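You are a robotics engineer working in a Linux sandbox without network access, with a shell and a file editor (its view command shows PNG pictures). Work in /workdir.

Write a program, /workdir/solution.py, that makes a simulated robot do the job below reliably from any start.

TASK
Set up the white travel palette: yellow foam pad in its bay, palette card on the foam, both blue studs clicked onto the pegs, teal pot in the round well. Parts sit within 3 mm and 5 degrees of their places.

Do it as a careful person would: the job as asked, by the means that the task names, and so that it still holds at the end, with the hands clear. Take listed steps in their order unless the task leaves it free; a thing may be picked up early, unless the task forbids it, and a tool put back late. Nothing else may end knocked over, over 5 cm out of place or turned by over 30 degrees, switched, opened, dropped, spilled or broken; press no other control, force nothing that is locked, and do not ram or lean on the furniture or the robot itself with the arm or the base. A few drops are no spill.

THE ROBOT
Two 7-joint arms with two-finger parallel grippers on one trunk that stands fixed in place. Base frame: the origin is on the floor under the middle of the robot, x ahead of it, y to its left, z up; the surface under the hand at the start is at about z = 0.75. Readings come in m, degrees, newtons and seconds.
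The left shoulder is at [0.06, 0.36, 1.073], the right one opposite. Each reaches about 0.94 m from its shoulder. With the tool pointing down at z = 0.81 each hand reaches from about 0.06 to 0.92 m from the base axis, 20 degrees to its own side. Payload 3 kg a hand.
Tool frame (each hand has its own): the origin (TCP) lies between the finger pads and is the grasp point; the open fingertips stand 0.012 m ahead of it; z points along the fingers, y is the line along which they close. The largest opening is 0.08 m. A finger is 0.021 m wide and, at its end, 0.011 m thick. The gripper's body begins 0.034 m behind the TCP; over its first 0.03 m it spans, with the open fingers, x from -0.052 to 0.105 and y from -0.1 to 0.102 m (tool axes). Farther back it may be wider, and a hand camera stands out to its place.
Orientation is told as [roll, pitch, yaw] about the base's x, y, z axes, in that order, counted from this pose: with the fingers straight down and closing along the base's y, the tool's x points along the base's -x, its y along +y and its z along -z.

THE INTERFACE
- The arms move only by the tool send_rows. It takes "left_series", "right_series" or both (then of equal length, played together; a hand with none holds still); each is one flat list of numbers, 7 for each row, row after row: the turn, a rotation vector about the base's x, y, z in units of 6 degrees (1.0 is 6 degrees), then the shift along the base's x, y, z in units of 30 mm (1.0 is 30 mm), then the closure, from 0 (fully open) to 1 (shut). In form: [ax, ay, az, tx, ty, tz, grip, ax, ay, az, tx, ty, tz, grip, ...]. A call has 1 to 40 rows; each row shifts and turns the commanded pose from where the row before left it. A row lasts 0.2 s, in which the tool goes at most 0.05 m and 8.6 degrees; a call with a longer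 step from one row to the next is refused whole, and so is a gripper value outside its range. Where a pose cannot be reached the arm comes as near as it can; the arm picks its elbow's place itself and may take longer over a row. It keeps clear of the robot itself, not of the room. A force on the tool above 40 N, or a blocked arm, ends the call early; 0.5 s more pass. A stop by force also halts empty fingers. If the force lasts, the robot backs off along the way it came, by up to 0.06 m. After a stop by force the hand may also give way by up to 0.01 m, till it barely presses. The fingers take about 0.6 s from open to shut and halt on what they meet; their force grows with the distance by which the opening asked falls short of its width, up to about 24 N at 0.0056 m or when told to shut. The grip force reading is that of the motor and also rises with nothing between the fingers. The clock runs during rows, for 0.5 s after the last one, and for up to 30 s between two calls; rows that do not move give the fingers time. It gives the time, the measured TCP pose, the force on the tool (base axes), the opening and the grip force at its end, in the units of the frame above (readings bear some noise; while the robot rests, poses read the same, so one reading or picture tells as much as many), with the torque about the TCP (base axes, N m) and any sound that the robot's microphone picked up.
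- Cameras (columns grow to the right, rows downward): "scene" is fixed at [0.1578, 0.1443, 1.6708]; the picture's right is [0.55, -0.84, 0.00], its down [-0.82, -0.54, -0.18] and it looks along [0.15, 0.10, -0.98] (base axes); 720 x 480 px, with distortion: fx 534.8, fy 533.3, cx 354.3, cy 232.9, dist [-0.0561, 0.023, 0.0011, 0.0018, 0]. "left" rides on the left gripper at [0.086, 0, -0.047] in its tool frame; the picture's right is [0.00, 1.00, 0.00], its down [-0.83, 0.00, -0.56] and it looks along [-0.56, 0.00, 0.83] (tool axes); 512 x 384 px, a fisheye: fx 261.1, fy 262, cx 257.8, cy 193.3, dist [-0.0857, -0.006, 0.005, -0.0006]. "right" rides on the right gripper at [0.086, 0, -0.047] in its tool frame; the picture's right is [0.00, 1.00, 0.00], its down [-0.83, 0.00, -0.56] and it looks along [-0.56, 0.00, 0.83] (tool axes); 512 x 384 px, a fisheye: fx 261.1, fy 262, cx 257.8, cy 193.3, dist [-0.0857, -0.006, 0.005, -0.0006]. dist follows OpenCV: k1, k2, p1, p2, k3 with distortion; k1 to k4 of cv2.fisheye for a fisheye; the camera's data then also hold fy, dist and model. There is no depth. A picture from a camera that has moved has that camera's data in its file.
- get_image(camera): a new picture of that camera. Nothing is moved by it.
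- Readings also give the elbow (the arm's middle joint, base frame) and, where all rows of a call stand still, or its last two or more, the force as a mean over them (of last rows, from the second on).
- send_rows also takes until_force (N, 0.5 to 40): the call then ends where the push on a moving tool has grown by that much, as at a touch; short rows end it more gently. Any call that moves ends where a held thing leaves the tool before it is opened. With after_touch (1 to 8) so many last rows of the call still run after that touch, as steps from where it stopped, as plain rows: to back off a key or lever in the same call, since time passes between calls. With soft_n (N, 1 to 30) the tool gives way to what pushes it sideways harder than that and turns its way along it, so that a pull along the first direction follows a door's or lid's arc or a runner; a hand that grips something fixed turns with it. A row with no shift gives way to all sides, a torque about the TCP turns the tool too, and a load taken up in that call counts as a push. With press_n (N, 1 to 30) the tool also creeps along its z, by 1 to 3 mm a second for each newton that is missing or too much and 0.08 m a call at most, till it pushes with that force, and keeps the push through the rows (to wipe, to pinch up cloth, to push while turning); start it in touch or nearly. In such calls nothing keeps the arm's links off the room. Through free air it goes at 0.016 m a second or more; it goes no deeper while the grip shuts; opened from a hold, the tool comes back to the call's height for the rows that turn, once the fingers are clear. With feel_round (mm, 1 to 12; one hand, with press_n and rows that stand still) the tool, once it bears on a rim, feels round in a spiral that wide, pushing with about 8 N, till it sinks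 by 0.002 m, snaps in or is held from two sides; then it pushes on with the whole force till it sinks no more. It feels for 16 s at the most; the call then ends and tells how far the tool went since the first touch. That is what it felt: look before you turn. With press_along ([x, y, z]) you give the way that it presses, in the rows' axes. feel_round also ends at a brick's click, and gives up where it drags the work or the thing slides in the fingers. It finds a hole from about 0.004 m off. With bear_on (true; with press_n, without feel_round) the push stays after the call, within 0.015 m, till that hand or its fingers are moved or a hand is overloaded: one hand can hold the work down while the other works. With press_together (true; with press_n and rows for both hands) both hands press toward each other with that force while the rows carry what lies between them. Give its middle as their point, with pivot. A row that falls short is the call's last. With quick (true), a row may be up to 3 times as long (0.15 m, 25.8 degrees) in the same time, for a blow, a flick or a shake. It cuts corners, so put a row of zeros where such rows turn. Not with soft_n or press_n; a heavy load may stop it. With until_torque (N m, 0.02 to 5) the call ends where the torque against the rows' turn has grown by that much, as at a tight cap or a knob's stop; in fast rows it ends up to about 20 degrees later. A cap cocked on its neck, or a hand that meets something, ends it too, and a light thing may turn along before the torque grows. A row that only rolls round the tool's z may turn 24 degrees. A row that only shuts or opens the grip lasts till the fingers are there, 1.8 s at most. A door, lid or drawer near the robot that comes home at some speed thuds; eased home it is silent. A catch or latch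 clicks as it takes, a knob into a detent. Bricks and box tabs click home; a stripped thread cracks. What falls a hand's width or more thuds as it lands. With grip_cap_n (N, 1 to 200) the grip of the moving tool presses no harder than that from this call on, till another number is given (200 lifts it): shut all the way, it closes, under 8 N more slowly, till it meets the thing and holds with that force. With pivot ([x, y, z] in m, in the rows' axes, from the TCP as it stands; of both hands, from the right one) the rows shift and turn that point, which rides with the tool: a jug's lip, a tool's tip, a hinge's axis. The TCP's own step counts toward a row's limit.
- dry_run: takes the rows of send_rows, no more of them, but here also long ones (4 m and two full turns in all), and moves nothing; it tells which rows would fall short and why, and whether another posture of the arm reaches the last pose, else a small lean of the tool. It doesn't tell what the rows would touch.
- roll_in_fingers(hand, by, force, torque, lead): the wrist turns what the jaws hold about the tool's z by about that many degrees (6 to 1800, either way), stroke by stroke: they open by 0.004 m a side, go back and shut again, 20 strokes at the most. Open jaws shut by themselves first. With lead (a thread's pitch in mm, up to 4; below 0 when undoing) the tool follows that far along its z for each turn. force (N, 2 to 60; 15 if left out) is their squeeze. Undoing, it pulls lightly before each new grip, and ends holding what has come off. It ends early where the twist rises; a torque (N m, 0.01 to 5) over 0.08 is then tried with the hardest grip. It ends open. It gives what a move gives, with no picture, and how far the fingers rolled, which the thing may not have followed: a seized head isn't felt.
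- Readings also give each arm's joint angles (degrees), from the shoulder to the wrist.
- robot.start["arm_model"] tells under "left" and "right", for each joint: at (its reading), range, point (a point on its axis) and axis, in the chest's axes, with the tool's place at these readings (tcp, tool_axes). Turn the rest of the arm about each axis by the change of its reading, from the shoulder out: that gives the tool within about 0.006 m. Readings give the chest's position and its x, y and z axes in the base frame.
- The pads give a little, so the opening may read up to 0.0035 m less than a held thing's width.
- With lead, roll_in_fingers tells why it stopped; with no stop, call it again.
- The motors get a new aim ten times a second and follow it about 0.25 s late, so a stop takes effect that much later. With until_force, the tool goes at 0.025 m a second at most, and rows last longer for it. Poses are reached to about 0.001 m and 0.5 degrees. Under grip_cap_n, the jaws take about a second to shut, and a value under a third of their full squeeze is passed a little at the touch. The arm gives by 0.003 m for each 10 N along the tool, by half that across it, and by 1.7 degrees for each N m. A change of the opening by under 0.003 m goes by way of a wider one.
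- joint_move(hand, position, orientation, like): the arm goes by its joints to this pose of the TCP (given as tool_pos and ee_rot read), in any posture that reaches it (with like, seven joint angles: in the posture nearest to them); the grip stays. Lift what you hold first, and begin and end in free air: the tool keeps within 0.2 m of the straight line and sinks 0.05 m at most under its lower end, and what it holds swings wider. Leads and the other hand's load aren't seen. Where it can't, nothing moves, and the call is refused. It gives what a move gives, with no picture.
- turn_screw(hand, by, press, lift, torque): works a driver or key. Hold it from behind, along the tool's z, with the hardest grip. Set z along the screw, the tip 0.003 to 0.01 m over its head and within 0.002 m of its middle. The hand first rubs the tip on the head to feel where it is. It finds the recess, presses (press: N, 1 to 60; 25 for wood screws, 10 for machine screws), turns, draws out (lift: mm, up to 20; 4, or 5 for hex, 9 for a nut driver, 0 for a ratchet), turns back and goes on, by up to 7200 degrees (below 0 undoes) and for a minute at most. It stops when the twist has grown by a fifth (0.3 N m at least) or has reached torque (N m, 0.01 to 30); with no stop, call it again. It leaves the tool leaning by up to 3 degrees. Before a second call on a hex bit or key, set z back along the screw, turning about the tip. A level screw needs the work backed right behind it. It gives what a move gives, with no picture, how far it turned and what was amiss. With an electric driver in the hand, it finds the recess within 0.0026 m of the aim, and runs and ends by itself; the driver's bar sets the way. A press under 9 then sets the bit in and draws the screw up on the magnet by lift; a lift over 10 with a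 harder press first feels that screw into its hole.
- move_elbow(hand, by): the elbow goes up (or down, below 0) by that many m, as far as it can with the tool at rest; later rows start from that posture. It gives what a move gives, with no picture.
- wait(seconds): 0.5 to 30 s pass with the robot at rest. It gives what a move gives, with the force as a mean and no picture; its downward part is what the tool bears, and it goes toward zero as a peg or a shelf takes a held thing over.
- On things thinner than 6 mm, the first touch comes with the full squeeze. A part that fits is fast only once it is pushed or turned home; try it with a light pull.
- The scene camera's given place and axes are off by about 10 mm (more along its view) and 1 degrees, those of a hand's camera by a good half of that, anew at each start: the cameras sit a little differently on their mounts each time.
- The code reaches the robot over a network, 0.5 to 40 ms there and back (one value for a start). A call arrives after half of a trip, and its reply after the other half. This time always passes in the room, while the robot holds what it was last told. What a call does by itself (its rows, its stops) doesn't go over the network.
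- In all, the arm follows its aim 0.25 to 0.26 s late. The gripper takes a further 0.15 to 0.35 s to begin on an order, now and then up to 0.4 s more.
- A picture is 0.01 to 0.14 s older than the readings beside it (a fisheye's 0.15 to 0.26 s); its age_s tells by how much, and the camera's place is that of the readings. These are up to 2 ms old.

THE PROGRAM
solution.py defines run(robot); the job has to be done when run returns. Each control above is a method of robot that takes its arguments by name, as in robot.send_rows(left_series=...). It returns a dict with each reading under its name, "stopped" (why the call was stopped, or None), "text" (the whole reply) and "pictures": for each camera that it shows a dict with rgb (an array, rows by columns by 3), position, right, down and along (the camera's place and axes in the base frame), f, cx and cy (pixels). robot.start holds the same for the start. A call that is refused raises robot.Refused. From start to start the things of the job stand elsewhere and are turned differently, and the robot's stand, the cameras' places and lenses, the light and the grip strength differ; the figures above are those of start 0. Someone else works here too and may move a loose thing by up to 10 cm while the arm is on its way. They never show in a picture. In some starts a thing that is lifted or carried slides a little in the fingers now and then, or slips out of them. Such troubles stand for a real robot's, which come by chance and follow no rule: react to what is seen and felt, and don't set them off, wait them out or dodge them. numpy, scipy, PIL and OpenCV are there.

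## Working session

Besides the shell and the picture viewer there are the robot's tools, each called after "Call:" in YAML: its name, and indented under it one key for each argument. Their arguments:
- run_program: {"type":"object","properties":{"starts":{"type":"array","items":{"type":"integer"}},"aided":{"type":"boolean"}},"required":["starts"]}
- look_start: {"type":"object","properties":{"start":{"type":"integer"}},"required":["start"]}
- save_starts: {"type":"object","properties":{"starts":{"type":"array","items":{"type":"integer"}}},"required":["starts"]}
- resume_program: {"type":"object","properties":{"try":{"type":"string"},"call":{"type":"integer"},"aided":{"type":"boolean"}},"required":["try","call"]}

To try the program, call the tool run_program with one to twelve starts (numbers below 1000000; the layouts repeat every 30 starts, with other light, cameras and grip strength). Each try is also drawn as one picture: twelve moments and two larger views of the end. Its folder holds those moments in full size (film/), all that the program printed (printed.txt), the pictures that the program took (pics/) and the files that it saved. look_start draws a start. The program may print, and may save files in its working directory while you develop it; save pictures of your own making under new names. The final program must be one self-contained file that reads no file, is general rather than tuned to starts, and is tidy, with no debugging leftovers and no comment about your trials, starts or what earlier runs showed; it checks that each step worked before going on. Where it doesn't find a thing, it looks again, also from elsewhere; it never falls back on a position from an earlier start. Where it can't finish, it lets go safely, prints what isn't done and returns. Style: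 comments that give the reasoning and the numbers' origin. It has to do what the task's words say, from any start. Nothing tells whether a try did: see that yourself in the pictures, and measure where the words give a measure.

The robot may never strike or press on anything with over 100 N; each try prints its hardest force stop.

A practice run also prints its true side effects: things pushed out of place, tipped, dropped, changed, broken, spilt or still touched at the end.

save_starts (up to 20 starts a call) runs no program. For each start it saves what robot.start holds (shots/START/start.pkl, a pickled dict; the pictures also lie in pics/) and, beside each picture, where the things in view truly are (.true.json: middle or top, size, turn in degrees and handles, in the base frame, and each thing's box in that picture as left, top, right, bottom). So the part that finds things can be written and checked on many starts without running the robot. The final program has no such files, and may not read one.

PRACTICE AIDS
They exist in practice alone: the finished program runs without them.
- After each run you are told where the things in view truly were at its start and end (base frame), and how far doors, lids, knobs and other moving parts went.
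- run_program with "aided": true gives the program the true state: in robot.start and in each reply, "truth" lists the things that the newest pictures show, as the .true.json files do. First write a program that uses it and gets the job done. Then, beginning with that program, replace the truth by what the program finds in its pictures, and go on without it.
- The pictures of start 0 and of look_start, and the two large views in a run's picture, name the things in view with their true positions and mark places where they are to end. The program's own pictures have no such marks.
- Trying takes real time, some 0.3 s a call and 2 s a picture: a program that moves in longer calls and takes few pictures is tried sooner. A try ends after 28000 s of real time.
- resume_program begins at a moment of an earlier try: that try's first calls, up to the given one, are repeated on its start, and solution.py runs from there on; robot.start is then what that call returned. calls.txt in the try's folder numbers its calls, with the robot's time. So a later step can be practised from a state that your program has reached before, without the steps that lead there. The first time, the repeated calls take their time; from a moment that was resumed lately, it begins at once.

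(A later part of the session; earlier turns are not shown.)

```bash
cd /workdir && sed -n 520,960p solution.py
```

```text
    def balance(self, views, bare):
        """Take the colour cast from points on the bench."""
        pixels = [view.project(bare) for view in views]
        r, g, b = np.log(np.vstack([sample(view.rgb, px[None])[0, view.shows(bare, px)]
                                    for view, px in zip(views, pixels)]) + 8).T
        self.cast = np.median([g - r, g - b], axis=1)


class View:
    """A picture with the tool pose that it was taken from."""

    def __init__(self, eye, rgb):
        self.eye, self.rgb = eye, rgb.astype(np.float32)
        self.tool, self.opening = Thing(None, eye.arm.p, eye.arm.R), eye.arm.width
        self.load = eye.arm.held and eye.arm.held.carried_by(self.tool)
        self.layers, self.grids = {}, {}

    @property
    def place(self):
        return self.tool.at(self.eye.mount.p)

    def project(self, points, mount=None):
        c = (mount or self.eye.mount).local(self.tool.local(points))
        r = np.hypot(c[..., 0], c[..., 1]) + 1e-12
        angle = np.minimum(np.arctan2(r, c[..., 2]), 1.5)
        bent = angle * np.polyval(self.eye.lens, angle ** 2)
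        return c[..., :2] * (bent / r)[..., None] * self.eye.focal + self.eye.centre

    def shows(self, points, pixels):
        """Whether points lie in the lens's circle and are not behind the fingers or their load."""
        off_axis = np.linalg.norm((pixels - self.eye.centre) / self.eye.focal, axis=-1)
        ray = self.tool.local(points) - self.eye.mount.p
        share = (self.eye.mount.p[0] - FINGER / 2) / np.maximum(-ray[..., 0], 1e-6)
        _, y, z = np.moveaxis(self.eye.mount.p + share[..., None] * ray, -1, 0)
        between = (abs(y) < self.opening / 2 - 0.5 * MM) & (z > -20 * MM)
        shown = (off_axis < 0.95) & (pixels[..., 1] > 4) & ((share > 1) | (z > TIP + 2 * MM) | between)
        return shown & ~self.load.hides(self.place, points) if self.load else shown

    def grid(self, height):
        """The pixels of the grid's cells at that height, and which of them are well in view."""
        if height not in self.grids:
            points = GRID + height * UP
            pixels = self.project(points)
            self.grids[height] = pixels, self.shows(points, pixels) & (unit(self.place - points)[..., 2] > 0.45)
        return self.grids[height]

    def layer(self, colour):
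        """How surely each pixel has that colour."""
        if colour not in self.layers:
            logs = np.log(cv2.GaussianBlur(self.rgb, (0, 0), 2 if colour in ("olive", "bare") else 0.8) + 8)
            self.layers[colour] = np.float32(colour_share(colour, *logs.transpose(2, 0, 1), self.eye.cast))
        return self.layers[colour]


def ramp(x, zero, one):
    return np.clip((x - zero) / (one - zero), 0, 1)


def colour_share(colour, r, g, b, cast):
    """Colours from the logarithms of the channels, whose differences hold in shadow too.

    Measured (green, yellow) against the bench: stud (0.8, -0.33), pot (0.75, 0),
    cutting mat (0.57, 0.14), lid (0.08, 0), wood (-0.06, 0.21), foam (0, 0.65)."""
    green, yellow = g - r - cast[0], g - b - cast[1]
    if colour == "white":
        return np.minimum(np.minimum(r, g), b) / 0.8
    if colour in ("light", "dark"):
        return g / (0.8 if colour == "light" else -0.8)
    if colour == "yellow":
        # Glare clips the foam, which undoes the cast; this mix is blind to warm light and wood.
        return ramp(g - b + 1.5 * np.minimum(g - r, 0), 0.08, 0.3) * ramp(g - r, 0.25, 0.12)
    if colour == "not yellow":
        return (b - g) / 0.25
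    if colour == "blue":
        return ramp(green, 0.08, 0.35) * ramp(-yellow - 0.15 * green, 0, 0.08)
    if colour == "teal":
        return ramp(green, 0.1, 0.35) * ramp(abs(yellow + 0.05 * green) - 0.12 * green, 0.05, 0)
    if colour == "wood":
        return ramp(yellow, 0.05, 0.15) * ramp(yellow + 2 * green, 0.4, 0.25)
    if colour == "bare":
        return ramp(abs(yellow + 1.5 * green), 0.12, 0.06) * ramp(yellow, 0.15, 0.07)
    if colour == "olive":
        return ramp(yellow + 1.5 * green, 0.03, 0.1) * ramp(np.hypot(green, yellow), 0.3, 0.2)
    return ramp(green, 0.2, 0.35) * ramp(yellow, -0.1, 0)


def sample(image, pixels):
    maps = np.float32(pixels).reshape(len(pixels), -1, 2)
    values = cv2.remap(image, maps, None, cv2.INTER_LINEAR, borderMode=cv2.BORDER_REPLICATE)
    return values.reshape(pixels.shape[:-1] + image.shape[2:])


def find_edges(thing, view, reach, others):
    """Search `reach` pixels to either side of the thing's outline for the step in its colour.

    Gives the outline's points, the pixels found for them, the outward directions there, and
    how many points were in sight."""
    found, in_sight = [], 0
    spacing = max(reach / 12, 0.25)
    offsets = np.arange(-reach - 12 * spacing, reach + 12.1 * spacing, spacing)
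    for colours, points, normals, *course in thing.kind.edges(thing.local(view.place)):
        if len(points) == 0:
            continue
        pixels, ahead, beyond = (view.project(thing.at(points + 1e-4 * step))
                                 for step in (0, course[0] if course else np.cross(UP, normals), normals))
        tangent = unit(ahead - pixels)
        outward = tangent[:, ::-1] * [1, -1]
        zoom = np.sum(outward * (beyond - pixels), axis=1)[:, None] / 1e-4
        outward *= np.sign(zoom)
        searched = thing.at(points[:, None] + normals[:, None] * (offsets / (abs(zoom) + 1))[..., None])
        free = np.ones(searched.shape[:2], bool)
        for other in others:
            free &= ~other.hides(view.place, searched)
        lines = (pixels[:, None, None] + outward[:, None, None] * offsets[:, None, None]
                 + tangent[:, None, None] * [[-1], [0], [1]])
        profiles = np.array([sample(view.layer(c), lines).mean(axis=2) for c in colours[:1 if reach > 6 else 2]])
        span = 6 if reach <= 3 else 3
        strength = fall = np.max(np.roll(profiles, span, axis=2) - np.roll(profiles, -span, axis=2), axis=0)
        if reach <= 3:
            # At the last, the raw channels place the edge: blur leaves their steepest point where it is.
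            rise = gaussian_filter1d(sample(view.rgb, lines).mean(axis=2), 3, axis=1, order=1)
            strength = np.linalg.norm(rise, axis=2) * ramp(fall, 0.1, 0.25)
        best = 12 + np.argmax((strength * free * np.exp(-0.2 * (offsets / reach) ** 2))[:, 12:-12], axis=1)
        seen = view.shows(thing.at(points), pixels) & free[:, len(offsets) // 2]
        good = seen & (fall[np.arange(len(best)), best] > 0.25) & (abs(offsets[best]) < reach - spacing / 2)
        burnt_out = sample(view.rgb, lines[:, 6:-6, 1]).min(axis=(1, 2)) > 225
        in_sight += np.sum(good | (seen & ~burnt_out))
        found.append((points[good], (pixels + outward * offsets[best, None])[good], outward[good]))
    return (*map(np.concatenate, zip(*found)), in_sight)


def fit(thing, views, freedom, reaches=(20, 12, 6, 3, 3), others=(), mount_freedom=(0,) * 6):
    """Move the thing till its outline lies on the edges in all the views.

    A freedom is the likely size of a change (3 shifts in mm, 3 turns in degrees, in the
    thing's own frame); 0 holds that one fixed. `others` are things that may hide it.
    The camera's mount can be fitted along with it."""
    eye = views[0].eye
    to_si = np.repeat([MM, np.radians(1)], 3)
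    scale = np.r_[freedom * to_si, mount_freedom * to_si, 0.4]  # last: pixels by which edges bloom
    free = np.flatnonzero(scale)
    start, mount, x = thing, eye.mount, np.zeros(len(free))

    def unpack(x):
        change = np.zeros(13)
        change[free] = x * scale[free]
        return start.moved(change), mount.moved(change[6:]), change[12]

    def misses(x):
        thing, mount, bloom = unpack(x)
        return np.concatenate([np.sum((view.project(thing.at(points), mount) - pixels) * outward, axis=1) + bloom
                               for view, (points, pixels, outward, _) in zip(views, edges)])

    for reach in reaches:
        edges = [find_edges(thing, view, reach, others) for view in views]
        for noise in reach * np.array([0.8, 0.4, 0.2, 0.15]):
            # Gauss-Newton, with Cauchy weights against the edges of other things.
            miss = misses(x)
            slopes = np.array([misses(x + step) - miss for step in np.eye(len(x)) * 1e-4]) * 1e4
            weighted = slopes / (noise ** 2 + miss ** 2)
            x = x - np.linalg.solve(weighted @ slopes.T + np.eye(len(x)), weighted @ miss + x)
        thing, eye.mount, _ = unpack(x)
    # A thing that is mostly out of sight does not count as seen.
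    hits, in_sight = np.sum(abs(misses(x)) < 1.2), sum(e[3] for e in edges)
    thing.match = hits / max(in_sight, 0.6 * len(thing.kind.outline[0]))
    thing.evidence = hits - (in_sight - hits) / 3
    return thing


def fit_tumbled(guess, views, others):
    """Fit a round part whatever way it lies, from a first guess at each of 13 directions of its
    axis. The outline is the same either way up, so its opening has to tell the ends apart."""
    kind = TUMBLED_POT if guess.kind is POT else guess.kind
    attitudes = [turn(along(yaw), tilt) for tilt, span in ((0, 1), (45, 360), (90, 180)) for yaw in range(0, span, 45)]
    guesses = [Thing(kind, guess.middle - R[:, 2] * kind.height / 2, R) for R in attitudes]
    fits = [fit(t, views, (8, 8, 8, 25, 25, 0), (16, 8, 4, 3), others) for t in guesses]
    fits += [fit(t.upside_down(), views, (2, 2, 2, 5, 5, 0), (4, 3), others) for t in fits]
    best = max(fits, key=lambda t: t.evidence)
    return Thing(guess.kind, best.p, best.R, best.match)


# All that the arm can reach, from above.
CELL = 2.5 * MM
GRID = np.stack(np.meshgrid(np.arange(0.1, 1.2, CELL), np.arange(-0.4, 0.9, CELL), 0.0, indexing="ij"), -1)[:, :, 0]


def cell_of(points):
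    """The index of the points' cells in the grid."""
    index = np.clip(np.round((points - GRID[0, 0])[..., :2] / CELL), 0, np.array(GRID.shape[:2]) - 1)
    return tuple(np.moveaxis(index.astype(int), -1, 0))


def grown(mask, distance):
    """A mask of the grid, widened all round by that distance, or shrunk if that is negative."""
    size = 2 * round(abs(distance) / CELL) + 1
    disc = cv2.getStructuringElement(cv2.MORPH_ELLIPSE, (size, size))
    return (cv2.dilate if distance > 0 else cv2.erode)(np.uint8(mask), disc) > 0


def plan(views, colour, height):
    """The colour's share in each cell of the grid at that height; NaN where fewer than two
    views show it. The median over the views removes glare and what stands at another height.
    Glare may bleach the foam in most views, so for yellow the best one counts; there, the
    cream card reaches 0.2."""
    stack = []
    for view in views:
        pixels, seen = view.grid(height)
        share = sample(view.layer(colour), pixels)
        if colour == "white":
            # Exposure varies, so white means much lighter than the bench within 6 cm.
            lit = np.where(seen, cv2.blur(share, (3, 3)), np.float32(99))
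            share = ramp(share - cv2.morphologyEx(lit, cv2.MORPH_OPEN, np.ones((49, 49))), 0.3, 0.8)
        stack.append(np.where(seen, share, np.nan))
    count = np.sum(~np.isnan(stack), axis=0)
    median = np.take_along_axis(np.sort(stack, axis=0), np.where(count > 2, count // 2, 0)[None], 0)[0]
    share = ramp(np.fmax.reduce(stack), 0.3, 0.7) if colour == "yellow" else median
    return np.where(count >= min(2, len(views)), share, np.nan)


def candidates(kind, shares, bench):
    """Poses, best first, at which the kind's footprint has its colour and the surround has not."""
    stride, surround = (2, 0.03) if kind.width > 0.1 else (1, 0.012)
    shares, cell = np.float32(np.nan_to_num(shares - 0.5))[::stride, ::stride], CELL * stride
    reach = np.ceil((np.hypot(kind.length, kind.width) / 2 + 1.5 * surround) / cell)
    x, y = np.mgrid[-reach:reach + 1, -reach:reach + 1] * cell
    best, best_yaw = np.zeros_like(shares), np.zeros_like(shares)
    for yaw in [0] if kind.is_round else np.arange(0, 180, 0.8 / kind.length):
        c, s, _ = along(yaw)
        inside = kind.covers(c * x + s * y, c * y - s * x)
        ring = kind.covers(c * x + s * y, c * y - s * x, surround) & ~inside
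        score = cv2.filter2D(shares, -1, np.float32(inside / inside.sum() - ring / ring.sum()))
        best_yaw[score > best] = yaw
        best = np.maximum(best, score)
    things = []
    while len(things) < 4 and best.max() > 0.28:
        peak = np.unravel_index(best.argmax(), best.shape)
        things.append(Thing(kind, GRID[::stride, ::stride][peak] + bench * UP, turn(UP, best_yaw[peak]), best[peak]))
        cv2.circle(best, (int(peak[1]), int(peak[0])), int(0.7 * kind.width / cell), 0, -1)
    return things


# ---------------------------------------------------------------- the bench

class Stuck(Exception):
    """The job cannot go on."""


class Lost(Exception):
    """A thing is not where it was thought to be, on the bench or in the fingers."""


# Freedoms for the fit: likely errors of a first guess, as three shifts (mm) and three turns.
LYING = (15, 15, 10, 15, 12, 15)        # a sheet may lean on anything
STANDING = (8, 8, 6, 12, 12, 0)
ON_BENCH = (15, 15, 0, 0, 0, 10)
FREEDOM = {FOAM: LYING, CARD: LYING, STUD: STANDING, POT: STANDING, REST: ON_BENCH, LID: ON_BENCH}
HALF_TURN = np.array([0, 0, 0, 0, 0, np.pi])
MOUNT = (8, 8, 12, 1, 1, 1)             # how far the camera may sit from its given place
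# True things match 0.8 to 1 (pot and rest, with their fine edges, 0.55 up); clutter under 0.6 (0.25).
LEAST_MATCH = {FOAM: 0.65, CARD: 0.7, STUD: 0.6, POT: 0.42, REST: 0.5, LID: 0.35}


def sure(thing):
    """A tumbled pot shows mostly its wall, whose reflections break up the outline."""
    return thing.match >= (0.3 if thing.kind is POT and thing.tilt > 25 else LEAST_MATCH[thing.kind])


class Bench:
    """Finds the things on the bench, and keeps what is known of them."""

    def __init__(self, arm, eye):
        self.arm, self.eye = arm, eye
        self.level = BENCH
        self.palette = None
        self.things = []                # all but the palette and what is seated in it
        self.seated = []                # names of the seats that are filled
        self.bare = self.hull = None    # masks of the grid: the bare bench, and all of its top
        self.relief = 0 * GRID[..., 2]  # heights of the models on the cutting mat

    def views(self, wishes, slant=23.0):
        """A picture for each (target, yaw counted from the arm's bearing, distance)."""
        arm, views = self.arm, []
        arm.reset_elbow()
        for target, yaw, distance in wishes:
            pose = viewpoint(target, bearing(target - SHOULDER) + yaw, distance, slant)
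            before = arm.aim_p, arm.aim_R
            if pose and not arm.travel(*pose) and arm.stopped:
                arm.travel(*before)     # something is in the way
            elif pose:
                views.append(self.eye.look())
        if not views:
            raise Lost("no view is in reach")
        return views

    def in_turn(self, wishes):
        """Begin at the end that needs less turning of the wrist."""
        now = twist(self.arm.p, self.arm.R)
        return wishes if abs(wishes[0][1] - now) < abs(wishes[-1][1] - now) else wishes[::-1]

    def find_palette(self, around=None):
        """Look over the bench from one place after another, or round one place from all sides,
        till the palette's whole outline shows: three of its sides also fit on the big wet
        palette. If a sheet lies across it, the best likeness has to do."""
        if around is None:
            wishes = product((0, -90), ((0.55, 0.2), (0.4, 0.25), (0.7, 0.1), (0.55, 0.5), (0.5, -0.1)))
        else:
            wishes = product((0, -90, -170), [around[:2]])
        best, whole = None, len(PALETTE.outline[0])
        for yaw, (x, y) in wishes:
            views = self.views([(np.array([x, y, self.level]), yaw, 0.33)])
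            shares = np.fmax(*(plan(views, colour, self.level + PALETTE.height) for colour in ("white", "yellow")))
            for guess in candidates(PALETTE, shares, self.level):
                # Its height is left free, as the camera's mount may not be known yet.
                found = fit(guess, views, (15, 15, 15, 0, 0, 8))
                on_bench = abs(found.p[2] - self.level) < 0.03
                near = around is None or np.linalg.norm(found.p - around) < 0.16     # a shove is 10 cm at most
                if on_bench and near and found.evidence > (best.evidence if best else 0.4 * whole):
                    best = found
            if best and best.evidence > 0.77 * whole:
                break
        if best is None:
            raise Stuck("the palette is not to be seen")
        return Thing(PALETTE, best.p * FLAT + self.level * UP, best.R)

    def calibrate(self):
        """Fit the palette and the camera's mount together, then feel for the bench's height.

        The views differ in yaw, aim and distance; without that, errors of the mount would
        pass for a shifted or turned palette."""
        for _ in range(3):
            given = self.eye.mount
            guess = self.find_palette()
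            close = self.views([(guess.at([u, 0, 0.01]), yaw, distance) for u, yaw, distance in
                                ((0.03, 70, 0.15), (-0.04, 0, 0.13), (0, -80, 0.19), (0.04, -170, 0.13))])
            self.palette = fit(guess, close, ON_BENCH, (24, 24, 12, 6, 3), mount_freedom=MOUNT)
            wide = self.overview(0.1)
            self.palette = fit(self.palette, close + wide, ON_BENCH, (6, 3, 3), mount_freedom=MOUNT)
            if self.palette.match > 0.85:
                break
            self.eye.mount = given      # it was moved between the views, or it is not the palette
        else:
            raise Stuck("the camera cannot be calibrated on the palette")
        self.eye.balance(close + wide, self.palette.at(oblong(0.26, 0.13, 40)[0]))
        self.orient_palette(close)
        self.survey(wide, close)

        change = self.feel_bench()
        self.level += change
        for thing in self.things + [self.palette]:
            thing.p[2] += change
        self.palette = fit(self.palette, close + wide, ON_BENCH, (12, 6, 3, 3), mount_freedom=MOUNT)

    def feel_bench(self):
        """How far the bench is above its supposed height. Something may have been put on the
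        chosen place meanwhile, so an unexpected reading is checked at other places."""
        heights = []
        for spot in islice(self.free_spots(STUD), 3):
            heights.append(self.feel(spot.p, self.easiest(spot)))
            if abs(heights[-1]) < 2 * MM:
                break
            self.bare &= spot.top(GRID, 0.04) < 0
        if not heights:
            raise Stuck("there is no bare place to feel the bench")
        return min(heights, key=abs)

    def orient_palette(self, views):
        """Its outline is the same either way round; the well's edge tells the ends apart."""
        def well_match(palette):
            well = Thing(WELL, palette.at([WELL_X, 0, PALETTE.height]))
            return fit(well, views, (0.5, 0.5, 0, 0, 0, 0), (3,)).match

        self.palette = max(self.palette, self.palette.moved(HALF_TURN), key=well_match)

    def overview(self, ahead):
        """Three places along the bench, each seen from both sides, since the lamp's glare
        blinds one of the two."""
        targets = [self.palette.p + [ahead, y, 0] for y in (-0.18, 0.05, 0.28)]
        wishes = [(t, -170, 0.32) for t in targets] + [(t + [0.04, 0, 0], 0, 0.32) for t in targets[::-1]]
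        return self.views(self.in_turn(wishes), slant=20)

    def survey(self, wide, close):
        """Find all the things anew: in the overview, or else in the close views of the palette."""
        self.bare = plan(wide, "bare", self.level + 0.01) > 0.4
        # The bench top is the hull of its largest bare patch; the floor is wood like the rest.
        patches = cv2.findContours(np.uint8(grown(self.bare, -5 * MM)), cv2.RETR_EXTERNAL, cv2.CHAIN_APPROX_SIMPLE)[0]
        hull = cv2.convexHull(max(patches, key=cv2.contourArea))
        self.hull = cv2.fillConvexPoly(np.zeros(self.bare.shape, np.uint8), hull, 1) > 0
        lids = [t for t in self.things if t.kind is LID]
        self.things = []
        # The parts lie up to 0.24 m behind the palette, or 0.1 m more after a shove. Farther back
        # there is pale clutter, and things tall enough for the arm to meet.
        in_reach = grown(self.hull, 0.05) & (radius(GRID) < 0.92) & (GRID[..., 0] < self.palette.p[0] + 0.38)
        for kind, count in ((FOAM, 1), (CARD, 1), (STUD, 2), (POT, 1)):
            sources = [(wide, 0.0, in_reach), (close, 7 * MM, self.palette.top(GRID, 0.06) > 0)]
            if kind is CARD and self.seated:    # dropped onto the foam, it shows well only from close by
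                sources.reverse()
            for source in sources:
                self.find(kind, count, *source)
            if not self.known(FOAM) and kind is FOAM:
                self.find_bleached_foam(wide, in_reach)
        self.find(REST, 1, wide, 0.0, grown(self.hull, 5 * MM))
        lids += candidates(LID, self.shares(LID, wide, 0.0), self.level)
        lids = [fit(guess, wide, ON_BENCH, (16, 12, 8, 5), self.things) for guess in lids]
        self.things += sorted(filter(sure, lids), key=lambda t: t.match)[-1:]
        self.map_mat(wide)

    def find_bleached_foam(self, wide, region):
        """In strong glare the foam is as white as the card in all of the overview. From close by,
        where the hand shades it, it is yellow again."""
        for sheet in candidates(CARD, np.where(region, self.shares(CARD, wide, 0.0), 0), self.level)[:2]:
            if not self.known(FOAM):
                self.find(FOAM, 1, self.close_views(sheet), 0.0, region)

    def shares(self, kind, views, base):
        """The plan of a kind's colour, for one that lies about `base` above the bench."""
        height = self.level + base + (POT.height if kind is POT else 0.01)
        shares = plan(views, kind.colour, height)
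        if kind is CARD:
            # White tells nothing on the palette, except where it hides the foam in the bay.
            shares[self.palette.top(GRID, 4 * MM) > 0] = np.nan
            for foam in self.parts(FOAM, seated=True):
                bay = foam.top(GRID, -2 * MM) > 0
                shares[bay] = 1 - plan(views, FOAM.colour, foam.middle[2])[bay]
        if kind is REST:                # its rails are narrow, unlike the wood of floor and shelves
            shares[grown(grown(shares > 0.5, -18 * MM), 25 * MM)] = 0
        if kind in (CARD, REST, LID):
            for sheet in self.parts(FOAM) + self.parts(CARD):
                shares[sheet.top(GRID, 3 * MM) > 0] = np.nan
        return shares

    def find(self, kind, count, views, base, region):
        """Add the best things of the kind that the views show in the region, till all are known."""
        if len(self.known(kind)) >= count:
            return
        found = []
        for guess in candidates(kind, np.where(region, self.shares(kind, views, base), 0), self.level):
            if kind is not REST:
                guess = self.rested(guess, [self.palette] + self.seated_parts())
            if kind in (FOAM, CARD):
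                guess.p[2] = max(guess.p[2], self.level + 5 * MM)
```

```bash
cd /workdir && sed -n 960,1330p solution.py
```

```text
                guess.p[2] = max(guess.p[2], self.level + 5 * MM)
            reaches = (20, 12, 6, 3, 3) if kind in (FOAM, CARD) or base else (8, 5, 3)
            found.append(self.locate(guess, views, reaches))
        if kind.is_round and sum(map(sure, found)) + len(self.known(kind)) < count:
            found = [t if sure(t) else fit_tumbled(t, views, self.screens(t)) for t in found]
        # Slid along its length till its end is out of sight, a card still matches well.
        for thing in sorted(filter(sure, found), key=lambda t: -t.evidence if kind is CARD else -t.match):
            # Under glare the foam looks like the card, so nothing may be found twice.
            top = thing.at(UP * kind.height)
            twice = any(np.linalg.norm(t.at(UP * t.kind.height) - top) < (20 if t.kind is kind else 3) * MM
                        for t in self.known(kind) + self.parts(FOAM))
            if not twice and len(self.known(kind)) < count and -5 * MM < thing.middle[2] - self.level < 0.05:
                self.things.append(thing)

    def locate(self, guess, views, reaches=(20, 12, 6, 3, 3)):
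        """Fit a loose thing. Of a card on the palette just two edges may show, too few to hold
        a free fit, so that is also tried as lying flat on the rim."""
        screens = self.screens(guess)
        fits = [fit(guess, views, FREEDOM[guess.kind], reaches, screens)]
        if guess.kind is CARD and self.palette.top(guess.p) > 0:
            flat = Thing(CARD, guess.p * FLAT + (self.level + PALETTE.height) * UP, turn(UP, bearing(guess.R[:, 0])))
            fits.append(fit(flat, views, (6, 6, 0, 0, 0, 4), (10, 6, 3, 3), screens))
        return max(fits, key=lambda t: t.evidence)

    def map_mat(self, views):
        """Whatever else is not green on the cutting mat is a model. Those on its front half
        are up to 37 mm tall, those behind up to 72 mm."""
        green = plan(views, MAT.colour, self.level + 0.01)
        for mat in candidates(MAT, green, self.level)[:1]:
            models = (mat.top(GRID, -12 * MM) > 0) & ~(green > 0.3)
            for thing in self.things + [self.palette]:
                models &= thing.top(GRID, 8 * MM) < 0
            models = grown(grown(models, -5 * MM), 15 * MM)
            self.relief = models * np.where(GRID[..., 0] > mat.p[0], 75 * MM, 40 * MM)
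            self.things.append(mat)

    def parts(self, kind, seated=False):
        return [t for t in (self.seated_parts() if seated else self.things) if t.kind is kind]

    def known(self, kind):
        return self.parts(kind) + self.parts(kind, seated=True)

    def screens(self, thing):
        """What may hide the thing's edges."""
        kinds = (FOAM, CARD, STUD, POT, REST, PALETTE) if thing.kind.is_round else (FOAM, CARD)
        things = self.things + [self.palette] + self.parts(STUD, seated=True)
        backdrop = [Thing(BACKDROP, self.palette.p, self.palette.R)] if thing.kind is CARD else []
        return [t for t in things if t.kind in kinds and t is not thing] + backdrop

    def seat(self, name):
        """The part as it belongs in that seat."""
        return Thing(*SEATS[name]).carried_by(self.palette)

    def seated_parts(self):
        return [self.seat(name) for name in self.seated]

    def palette_stays(self, view):
        """Whether a view from close by still shows white within the palette's outline and darker
        bench outside it. That tells a shove of 1 cm, but it is no measurement."""
        points, normals = PALETTE.outline
        far = np.sum((self.palette.local(view.place) - points) * normals, axis=1) < 0
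        inner = self.palette.at(points - 4 * MM * normals + UP * PALETTE.height)
        outer = self.palette.at(points + 7 * MM * normals + np.outer(far, UP * PALETTE.height))
        seen = True
        for ring in (inner, outer):
            seen &= view.shows(ring, view.project(ring))
            for stud in self.parts(STUD, seated=True):
                seen &= ~stud.hides(view.place, ring)
        step = sample(view.layer("white"), view.project(inner)) - sample(view.layer("white"), view.project(outer))
        sides = [seen & (normals @ along(yaw) > 0.5) for yaw in (0, 90, 180, 270)]
        return not any(np.sum(side & (step < 0.15)) > max(np.sum(side) / 3, 2) for side in sides)

    def follow_palette(self):
        """Measure anew where the palette is; gives the views. Shoved along its length, it still
        matches 0.62 at the old place, so less than 0.75 counts only after a search."""
        for least in (0.75, 0.55, 0.55):
            views = self.views(self.in_turn([(self.palette.at([u, 0, 0.01]), yaw, 0.16)
                                             for u, yaw in ((0.02, 50), (-0.02, -50), (0, -170))]))
            found = fit(self.palette, views, ON_BENCH, (12, 6, 3, 3), self.things + self.seated_parts())
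            if found.match > least:
                self.palette = found
                return views
            old, self.palette = self.palette, self.find_palette(self.palette.p)
            if old.R[:, 0] @ self.palette.R[:, 0] < 0:      # a shove does not turn it half round
                self.palette = self.palette.moved(HALF_TURN)
        raise Stuck("the palette cannot be made out")

    def inspect(self):
        """Look where the palette is now and which parts are seated in it; gives the views."""
        views = self.follow_palette()
        popped, self.arm.popped = self.arm.popped, False
        yellow = np.mean(self.foam_shows(lattice(0.106, 0.046, 5 * MM), views))
        # White on white, the seated card has no edges. But if it is 2.5 mm or 3 degrees off its
        # place, it bares the foam on a line drawn 2.5 mm inside its outline.
        covered = np.sum(self.foam_shows(oblong(CARD.length - 5 * MM, CARD.width - 5 * MM)[0], views)) < 3

        def filled(name):
            seat, was = self.seat(name), name in self.seated
            if seat.kind is FOAM:       # sunk in the bay, a sheet stays as it is
                return was or (yellow > 0.5 and self.sits(seat, views) and self.is_home(seat))
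            if seat.kind is CARD:
                return yellow < 0.3 if was else covered and bool(self.parts(FOAM, seated=True))
            return self.sits(seat, views) and ((was and not popped) or self.is_home(seat))

        self.seated = list(filter(filled, SEATS))
        for part in self.seated_parts():
            self.things = [t for t in self.things if t.kind is not part.kind or np.linalg.norm(t.p - part.p) > 0.015]
        return views

    def foam_shows(self, points, views):
        """Whether any of the views has yellow at these points, counted from the middle of the card's seat."""
        points = self.seat("card on the foam").at(points)
        return np.max([sample(view.layer("yellow"), view.project(points)) for view in views], axis=0) > 0.65

    def sits(self, seat, views):
        """Whether the part shows in that seat. The task allows 3 mm and 5 degrees; the pictures
        are good to 0.5 mm and 1 degree. Sunk in the bay, the foam shows less of its outline."""
        is_foam = seat.kind is FOAM
        part = fit(seat, views, (3, 3, 2, 2, 2, 3) if is_foam else (2, 2, 2, 0, 0, 0), (6, 3, 3))
        error = part.inside(seat)
        in_place = np.linalg.norm(error.p * FLAT) < 2.5 * MM and abs(bearing(error.R[:, 0])) < 4 and error.p[2] < 4 * MM
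        return in_place and part.match >= (0.5 if is_foam else LEAST_MATCH[seat.kind])

    def is_home(self, part):
        """Heights show poorly, so they are felt, to 0.5 mm. With an edge on the rim, the foam's
        middle stands 3.2 mm too high. A stud pops off at a pull of just 3 N, as when the fingers
        let go of it, and then stands 1 mm high; the touch is firm enough to click it on again."""
        force = {FOAM: 3, STUD: 8}.get(part.kind)
        return not force or abs(self.feel(part.at(UP * part.kind.height), self.easiest(part), force)) < MM

    def feel(self, point, R, force=3):
        """Touch down with the fingertips at the point; how far above it they met something.
        They come from above the tallest loose thing, at 6 mm a second, as the bench is hard."""
        arm = self.arm
        arm.jaws(4 * MM)
        arm.travel(point * FLAT + (self.level + POT.height + TIP + 0.012) * UP, R)
        arm.touch(point + (TIP - 0.02) * UP - arm.p, force, step=1.2 * MM)
        height = arm.p[2] - TIP - point[2]
        arm.rise(0.04)
        arm.jaws(OPEN)
        return height

    def close_views(self, thing):
        return self.views(self.in_turn([(thing.middle, yaw, 0.15) for yaw in (50, -70, -180)]))

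    def close_up(self, thing):
        """The thing as three close views show it now."""
        self.things.remove(thing)
        views = self.close_views(thing)
        screens, supports = self.screens(thing), self.everything()
        found = self.locate(thing, views)
        if thing.kind is STUD or (thing.kind is POT and (found.match < 0.6 or found.tilt > 25)):
            found = fit_tumbled(found if sure(found) else thing, views, screens)
        if found.tilt < 40:
            # What it rests on gives its height and slope better than the pictures do, if they agree.
            resting = self.rested(found, supports)
            check = fit(resting, views, (3, 3, 2, 0, 0, 0 if thing.kind.is_round else 2), (6, 3, 3), screens)
            rise = check.inside(resting).p[2]
            if check.match > found.match - 0.08 and abs(rise) < 2.2 * MM:
                found = Thing(thing.kind, check.at(-rise * UP), check.R, check.match)
        if not sure(found):
            raise Lost
        self.things.append(found)
        return found

    def rested(self, thing, supports):
        """The thing at the same place, lying on the supports: on that face of their convex
        hull which is under its middle."""
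        kind = thing.kind
        points = lattice(kind.length, kind.width, 1.5 * MM)
        points = points[kind.covers(points[:, 0], points[:, 1], 0.01 * MM)] @ thing.R.T
        points[:, 2] = self.top(thing.p + points, supports)
        faces = ConvexHull(np.vstack([points, -UP])).equations
        *normal, offset = min(faces[faces[:, 2] > 0.2], key=lambda face: -face[3] / face[2])
        tip = Rot.align_vectors([normal], [thing.R[:, 2]])[0].as_matrix()
        return Thing(kind, thing.p * FLAT - offset / normal[2] * UP, tip @ thing.R, thing.match)

    def everything(self, but=None):
        return [t for t in self.things + [self.palette] + self.seated_parts() if t is not but]

    def top(self, points, things, margin=0.0):
        """The height of the bench, or of the things on it, at the points."""
        return np.maximum(np.max([t.top(points, margin) for t in things], axis=0), self.level)

    def clearance(self, points, but=None, margin=1.5 * MM):
        """How far the lowest of the points (last axis but one) is above all that is known."""
        top = np.maximum(self.top(points, self.everything(but), margin), self.level + self.relief[cell_of(points)])
        return np.min(points[..., 2] - top, axis=-1)

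    def amid(self, points):
        """Whether the points lie within the span of the things, and so cannot be off the bench's edge."""
        span = np.vstack([t.at(t.kind.outline[0]) for t in self.everything()])[:, :2]
        return np.all((points[..., :2] > span.min(axis=0)) & (points[..., :2] < span.max(axis=0)))

    def easiest(self, spot):
        """Upright tool axes that close across the spot, the way round that suits the wrist."""
        middle = bearing(spot.p - SHOULDER) - 45
        return upright(middle + wrap(bearing(spot.R[:, 0]) - middle, 180))

    def free_spots(self, kind):
        """Bare places in easy reach with room for such a part and the fingers beside it,
        the nearest to the palette first."""
        part = lattice(kind.length + 0.03, kind.width + 0.03, 4 * MM)
        hand = hand_points(kind.width + 0.024, kind.width)
        cells = GRID[::6, ::6][self.bare[::6, ::6]] + self.level * UP
        cells = cells[(radius(cells) > 0.34) & (radius(cells) < 0.765)]
        for cell in sorted(cells, key=lambda c: np.linalg.norm(c - self.palette.p)):
            for yaw in (90, 0, 60, 120, 30, 150):
                spot = Thing(kind, cell, turn(UP, yaw))
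                room = np.vstack([spot.at(part), Thing(None, cell + TIP * UP, self.easiest(spot)).at(hand)])
                floor = room[room[:, 2] < self.level + MM]
                is_bare = np.mean(self.bare[cell_of(floor)]) > 0.97 and self.amid(floor)
                if is_bare and self.clearance(room, margin=4 * MM) > -0.1 * MM:
                    yield spot
                    break


# ---------------------------------------------------------------- choosing a grip

def body_points():
    """The gripper's body in the tool frame: its face, the wall behind, the box on that wall,
    and the camera's lowest edges. They lie close enough for a peg not to slip between them."""
    wall, box = turn([0, 1, 0], 90), lattice(0.024, 0.04, 8 * MM)
    camera = [(x * MM, y * MM, z * MM) for x, z in ((80, -58), (99, -46), (118, -70)) for y in range(-20, 21, 8)]
    return np.vstack([lattice(0.06, 0.204, 8.5 * MM) - 0.034 * UP,
                      lattice(0.016, 0.204, 8.5 * MM) @ wall - [0.03, 0, 0.05],
                      box - [0.04, 0, 0.04], box @ wall - [0.052, 0, 0.052], camera])


BODY = body_points()


def hand_points(opening, width):
    """The gripper's underside in the tool frame, with the fingers anywhere between the two gaps."""
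    across = np.linspace(-FINGER / 2, FINGER / 2, 5)
    profile = [(y, TIP) for y in np.linspace(width / 2 + 1.5 * MM, opening / 2 + 11 * MM, 6)]
    profile += [(opening / 2 + y * MM, z * MM) for y, z in ((15, 2), (20, -8), (26, -20))]
    return np.vstack([[(x, side * y, z) for x in across for side in (-1, 1) for y, z in profile], BODY])


# The bite is how far the fingertips reach below a part's top: (wanted, least) in mm. The foam
# and the stud stand out past the tips, to enter the bay and to go home on the peg first; the
# pot is held above the 8.5 mm that sink into the well.
BITE = {FOAM: (4.5, 2.5), CARD: (2.0, 0.45), STUD: (11.5, 6), POT: (16, 9)}
PAD = 17.5 * MM                         # the pads' length
# With the tips on the bench, the hand can pitch this far before its camera or its back touches.
PITCH = (-28, 44)


def pitch_of(up):
    """The hand's pitch, camera upward, at which this direction of the tool frame is vertical."""
    return np.degrees(np.arctan2(up[0], -up[2]))


def sheet_grips(thing):
    """Ways to pinch a sheet across its width: cost, TCP, tool axes, the direction in which the
    grip can be made shallower, its bite, and the most bite at which both edges are on the pads."""
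    kind = thing.kind
    for frame in (thing.R, thing.R @ turn(UP, 180)):
        level_roll = -np.degrees(np.arctan2(frame[2, 1], frame[2, 2]))
        level_pitch = np.degrees(np.arcsin(frame[2, 0]))
        for roll, pitch in product({level_roll, *range(-15, 16, 3)}, {level_pitch, *range(-35, 36, 5)}):
            rolled = frame @ turn([1, 0, 0], roll)
            R = rolled @ turn([0, 1, 0], pitch) @ DOWN
            spread = kind.width * abs(np.sin(np.radians(roll)))     # between the two edges, along the pads
            corner = FINGER / 2 * abs(np.sin(np.radians(pitch)))
            bite = BITE[kind][0] * MM
            p = thing.at(UP * kind.height) - rolled[:, 2] * (spread / 2 + bite - TIP * np.cos(np.radians(pitch)))
            most = PAD + corner - spread + (0.5 if kind is FOAM else -1.5) * MM
            for s in np.arange(-44, 45, 4) * MM if slope(R[:, 2]) < 37 else ():
                cost = abs(s) / 0.03 + abs(roll) / 5 + abs(pitch) / 8
                yield cost, p + s * frame[:, 0], R, rolled[:, 2], bite + corner, most


def cup_grips(thing):
    """The same for a round part, pinched across its axis. One that has tumbled is best taken
    with the hand pitched toward its axis, so that pitching back stands it up."""
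    kind, axis = thing.kind, thing.R[:, 2]
    level = unit(np.cross(UP + [1e-6, 0, 0], axis))
    bite = BITE[kind][0] * MM
    # A part on its side touches the pads only along its middle, so the tips go deeper.
    beyond = bite - kind.height / 2 + 7 * MM * np.hypot(*axis[:2])
    for closing in (turn(axis, yaw) @ level for yaw in np.arange(0, 360, 7.5)):
        up = unit(UP - closing * closing[2])
        for pitch in range(PITCH[0], PITCH[1] + 1, 4) if abs(closing[2]) < 0.2 else ():
            R = turn(closing, pitch) @ np.c_[np.cross(up, closing), closing, -up]
            aslant = pitch_of(axis @ R)
            cost = abs(aslant) / 8 + abs(aslant - np.clip(aslant, *PITCH)) / 4 + abs(closing[2]) * 5
            for s in (0, -3 * MM, 3 * MM, -5 * MM, 5 * MM):
                yield cost + abs(s) / 0.004, thing.middle + R @ [s, 0, beyond - TIP], R, up, bite, bite + MM


def choose_grip(bench, thing, failed):
    """The best way to pinch the thing: (tool pose, opening), or None.

    Square grips at the middle come first. Where the fingers have no room for that or the arm
    no reach, the grip may move along the part, pitch about the closing line, or roll. Last
    come grips with too little bite: they miss a sheet half sunk in the bay, but push it in."""
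    kind = thing.kind
    best, best_cost = None, np.inf
    grips = cup_grips(thing) if kind.is_round else sheet_grips(thing)
    for base, p, R, up, bite, most in sorted(grips, key=lambda grip: grip[0]):
        if base >= best_cost:
            break
        for gap in (6 * MM, 3 * MM) if reachable(p, R, SWUNG) else ():
            opening = kind.width + 2 * gap
            hand = p + hand_points(opening, kind.width * (1 if kind.is_round else abs(R[:, 1] @ thing.R[:, 1]))) @ R.T
            way_in = np.vstack([hand - back * R[:, 2] for back in (0, 0.006, 0.014, 0.025)])
            lift = max(-bench.clearance(way_in, but=thing), 0) / up[2]
            tool = Thing(None, p + lift * up, R)
            cost = (base + 3 * lift / bite + 8 * (bite - lift < BITE[kind][1] * MM) + 0.5 * (gap < 4 * MM)
                    + slope(R[:, 2]) / 40 + awkwardness(tool))
            for old in failed:          # a grip like one that failed is likely to fail too
                cost += 3 * ramp(np.linalg.norm(tool.p - old.p) / 0.012 + np.linalg.norm(R - old.R) / 0.3, 1.5, 0)
            if cost < best_cost and (3 if kind.is_round else -1.2) * MM < bite - lift < most:
                best, best_cost = (tool, opening), cost
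    return best


def reaching(p, R):
    """R, leaned as far as it takes to reach p and 5 cm above it."""
    leans = [leaning(p, R, lean) for lean in (0, 10, 20, 30)]
    return next((R for R in leans if stretch(p - 0.05 * R[:, 2], R) < 0.68), leans[-1])


def choose_push(bench, thing):
    """How to push a leaning sheet off its prop: the tool pose behind its upper edge, as low as
    the tips can pass, and the stroke. That ends at the sheet's middle, which is past the prop.
    None if the tips would pass over the edge."""
    slide = Thing(None, thing.p, turn(UP, bearing(thing.R[:, 2])))      # its x points downhill
    R = reaching(thing.p, bench.easiest(slide))
    face = thing.at(lattice(thing.kind.length, thing.kind.width, 0.05) + UP * thing.kind.height)
    back = 4 * MM - slide.local(face)[:, 0].min()
    stroke = (back + 2 * MM) * slide.R[:, 0]
    hand = (hand_points(0.02, 0.02) - TIP * UP) @ R.T
    swept = np.vstack([hand + share * stroke for share in np.linspace(0, 1, 9)])
    starts = [slide.at([-back - FINGER / 2, aside * MM, 0]) for aside in (0, 15, -15, 30, -30)]
    starts = [p + (0.7 * MM - bench.clearance(p + swept, thing)) * UP for p in starts]
    tips = min(starts, key=lambda p: round(p[2], 3))
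    return (Thing(None, tips - TIP * R[:, 2], R), stroke) if face[:, 2].max() > tips[2] + MM else None


def choose_drag(bench, thing):
    """How to draw a sheet to where the fingers have room beside it: the tool pose that presses
    on it, and the stroke. The card follows only 0.6 of that, so the tips start at its trailing side."""
    kind = thing.kind
    level = Thing(kind, thing.p * FLAT + bench.level * UP, turn(UP, bearing(thing.R[:, 0])))
    R = reaching(thing.p, bench.easiest(level.moved(HALF_TURN / 2)))
    face, hand = lattice(kind.length, kind.width, 5 * MM), hand_points(0.02, 0.02)[:, None]
    face_now = thing.at(face)[:, None]
    room = level.at(np.vstack([face, lattice(0.04, kind.width + 0.04, 4 * MM)]))[:, None]
    flat = thing.middle[2] - bench.level < kind.height / 2 + 2 * MM
    firm = grown(bench.bare & bench.hull, -5 * MM)

    def way(shift):
        start = np.clip(-shift @ thing.R, [-0.03, -0.012, 0], [0.03, 0.012, 0]) * flat
        press = Thing(None, thing.at(start + UP * kind.height) - TIP * R[:, 2], R)
        stroke = shift / (0.6 if kind is CARD else 0.9)
        in_the_way = np.mean([bench.clearance(face_now + share * shift, thing, 0) < -1.5 * MM
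                              for share in np.linspace(0.1, 1, 7)])
        in_the_end = np.mean(bench.clearance(room + shift, thing) < -0.1 * MM)
        bumps = np.mean([bench.clearance(press.at(hand) + share * stroke, thing) < -5 * MM for share in (0, 0.5, 1)])
        safe = bench.amid(room[:, 0] + shift)
        able = (safe or firm[cell_of(thing.p + stroke)]) and reachable(press.p + stroke, R)
        # Drawn against the palette, the card slides under it and is pinned.
        cost = 300 * (in_the_way + bumps) + 30 * in_the_end + 20 * (not safe) + 100 * (not able)
        return cost + np.linalg.norm(shift) / 0.1, press, stroke

    # What a sheet is propped on may come along, and that must stay within 5 cm of its place.
    distances = (0.015, 0.03, 0.05, 0.08) if flat else (0.015,)
    ways = (way(distance * along(yaw)) for distance in distances for yaw in range(0, 360, 15))
```

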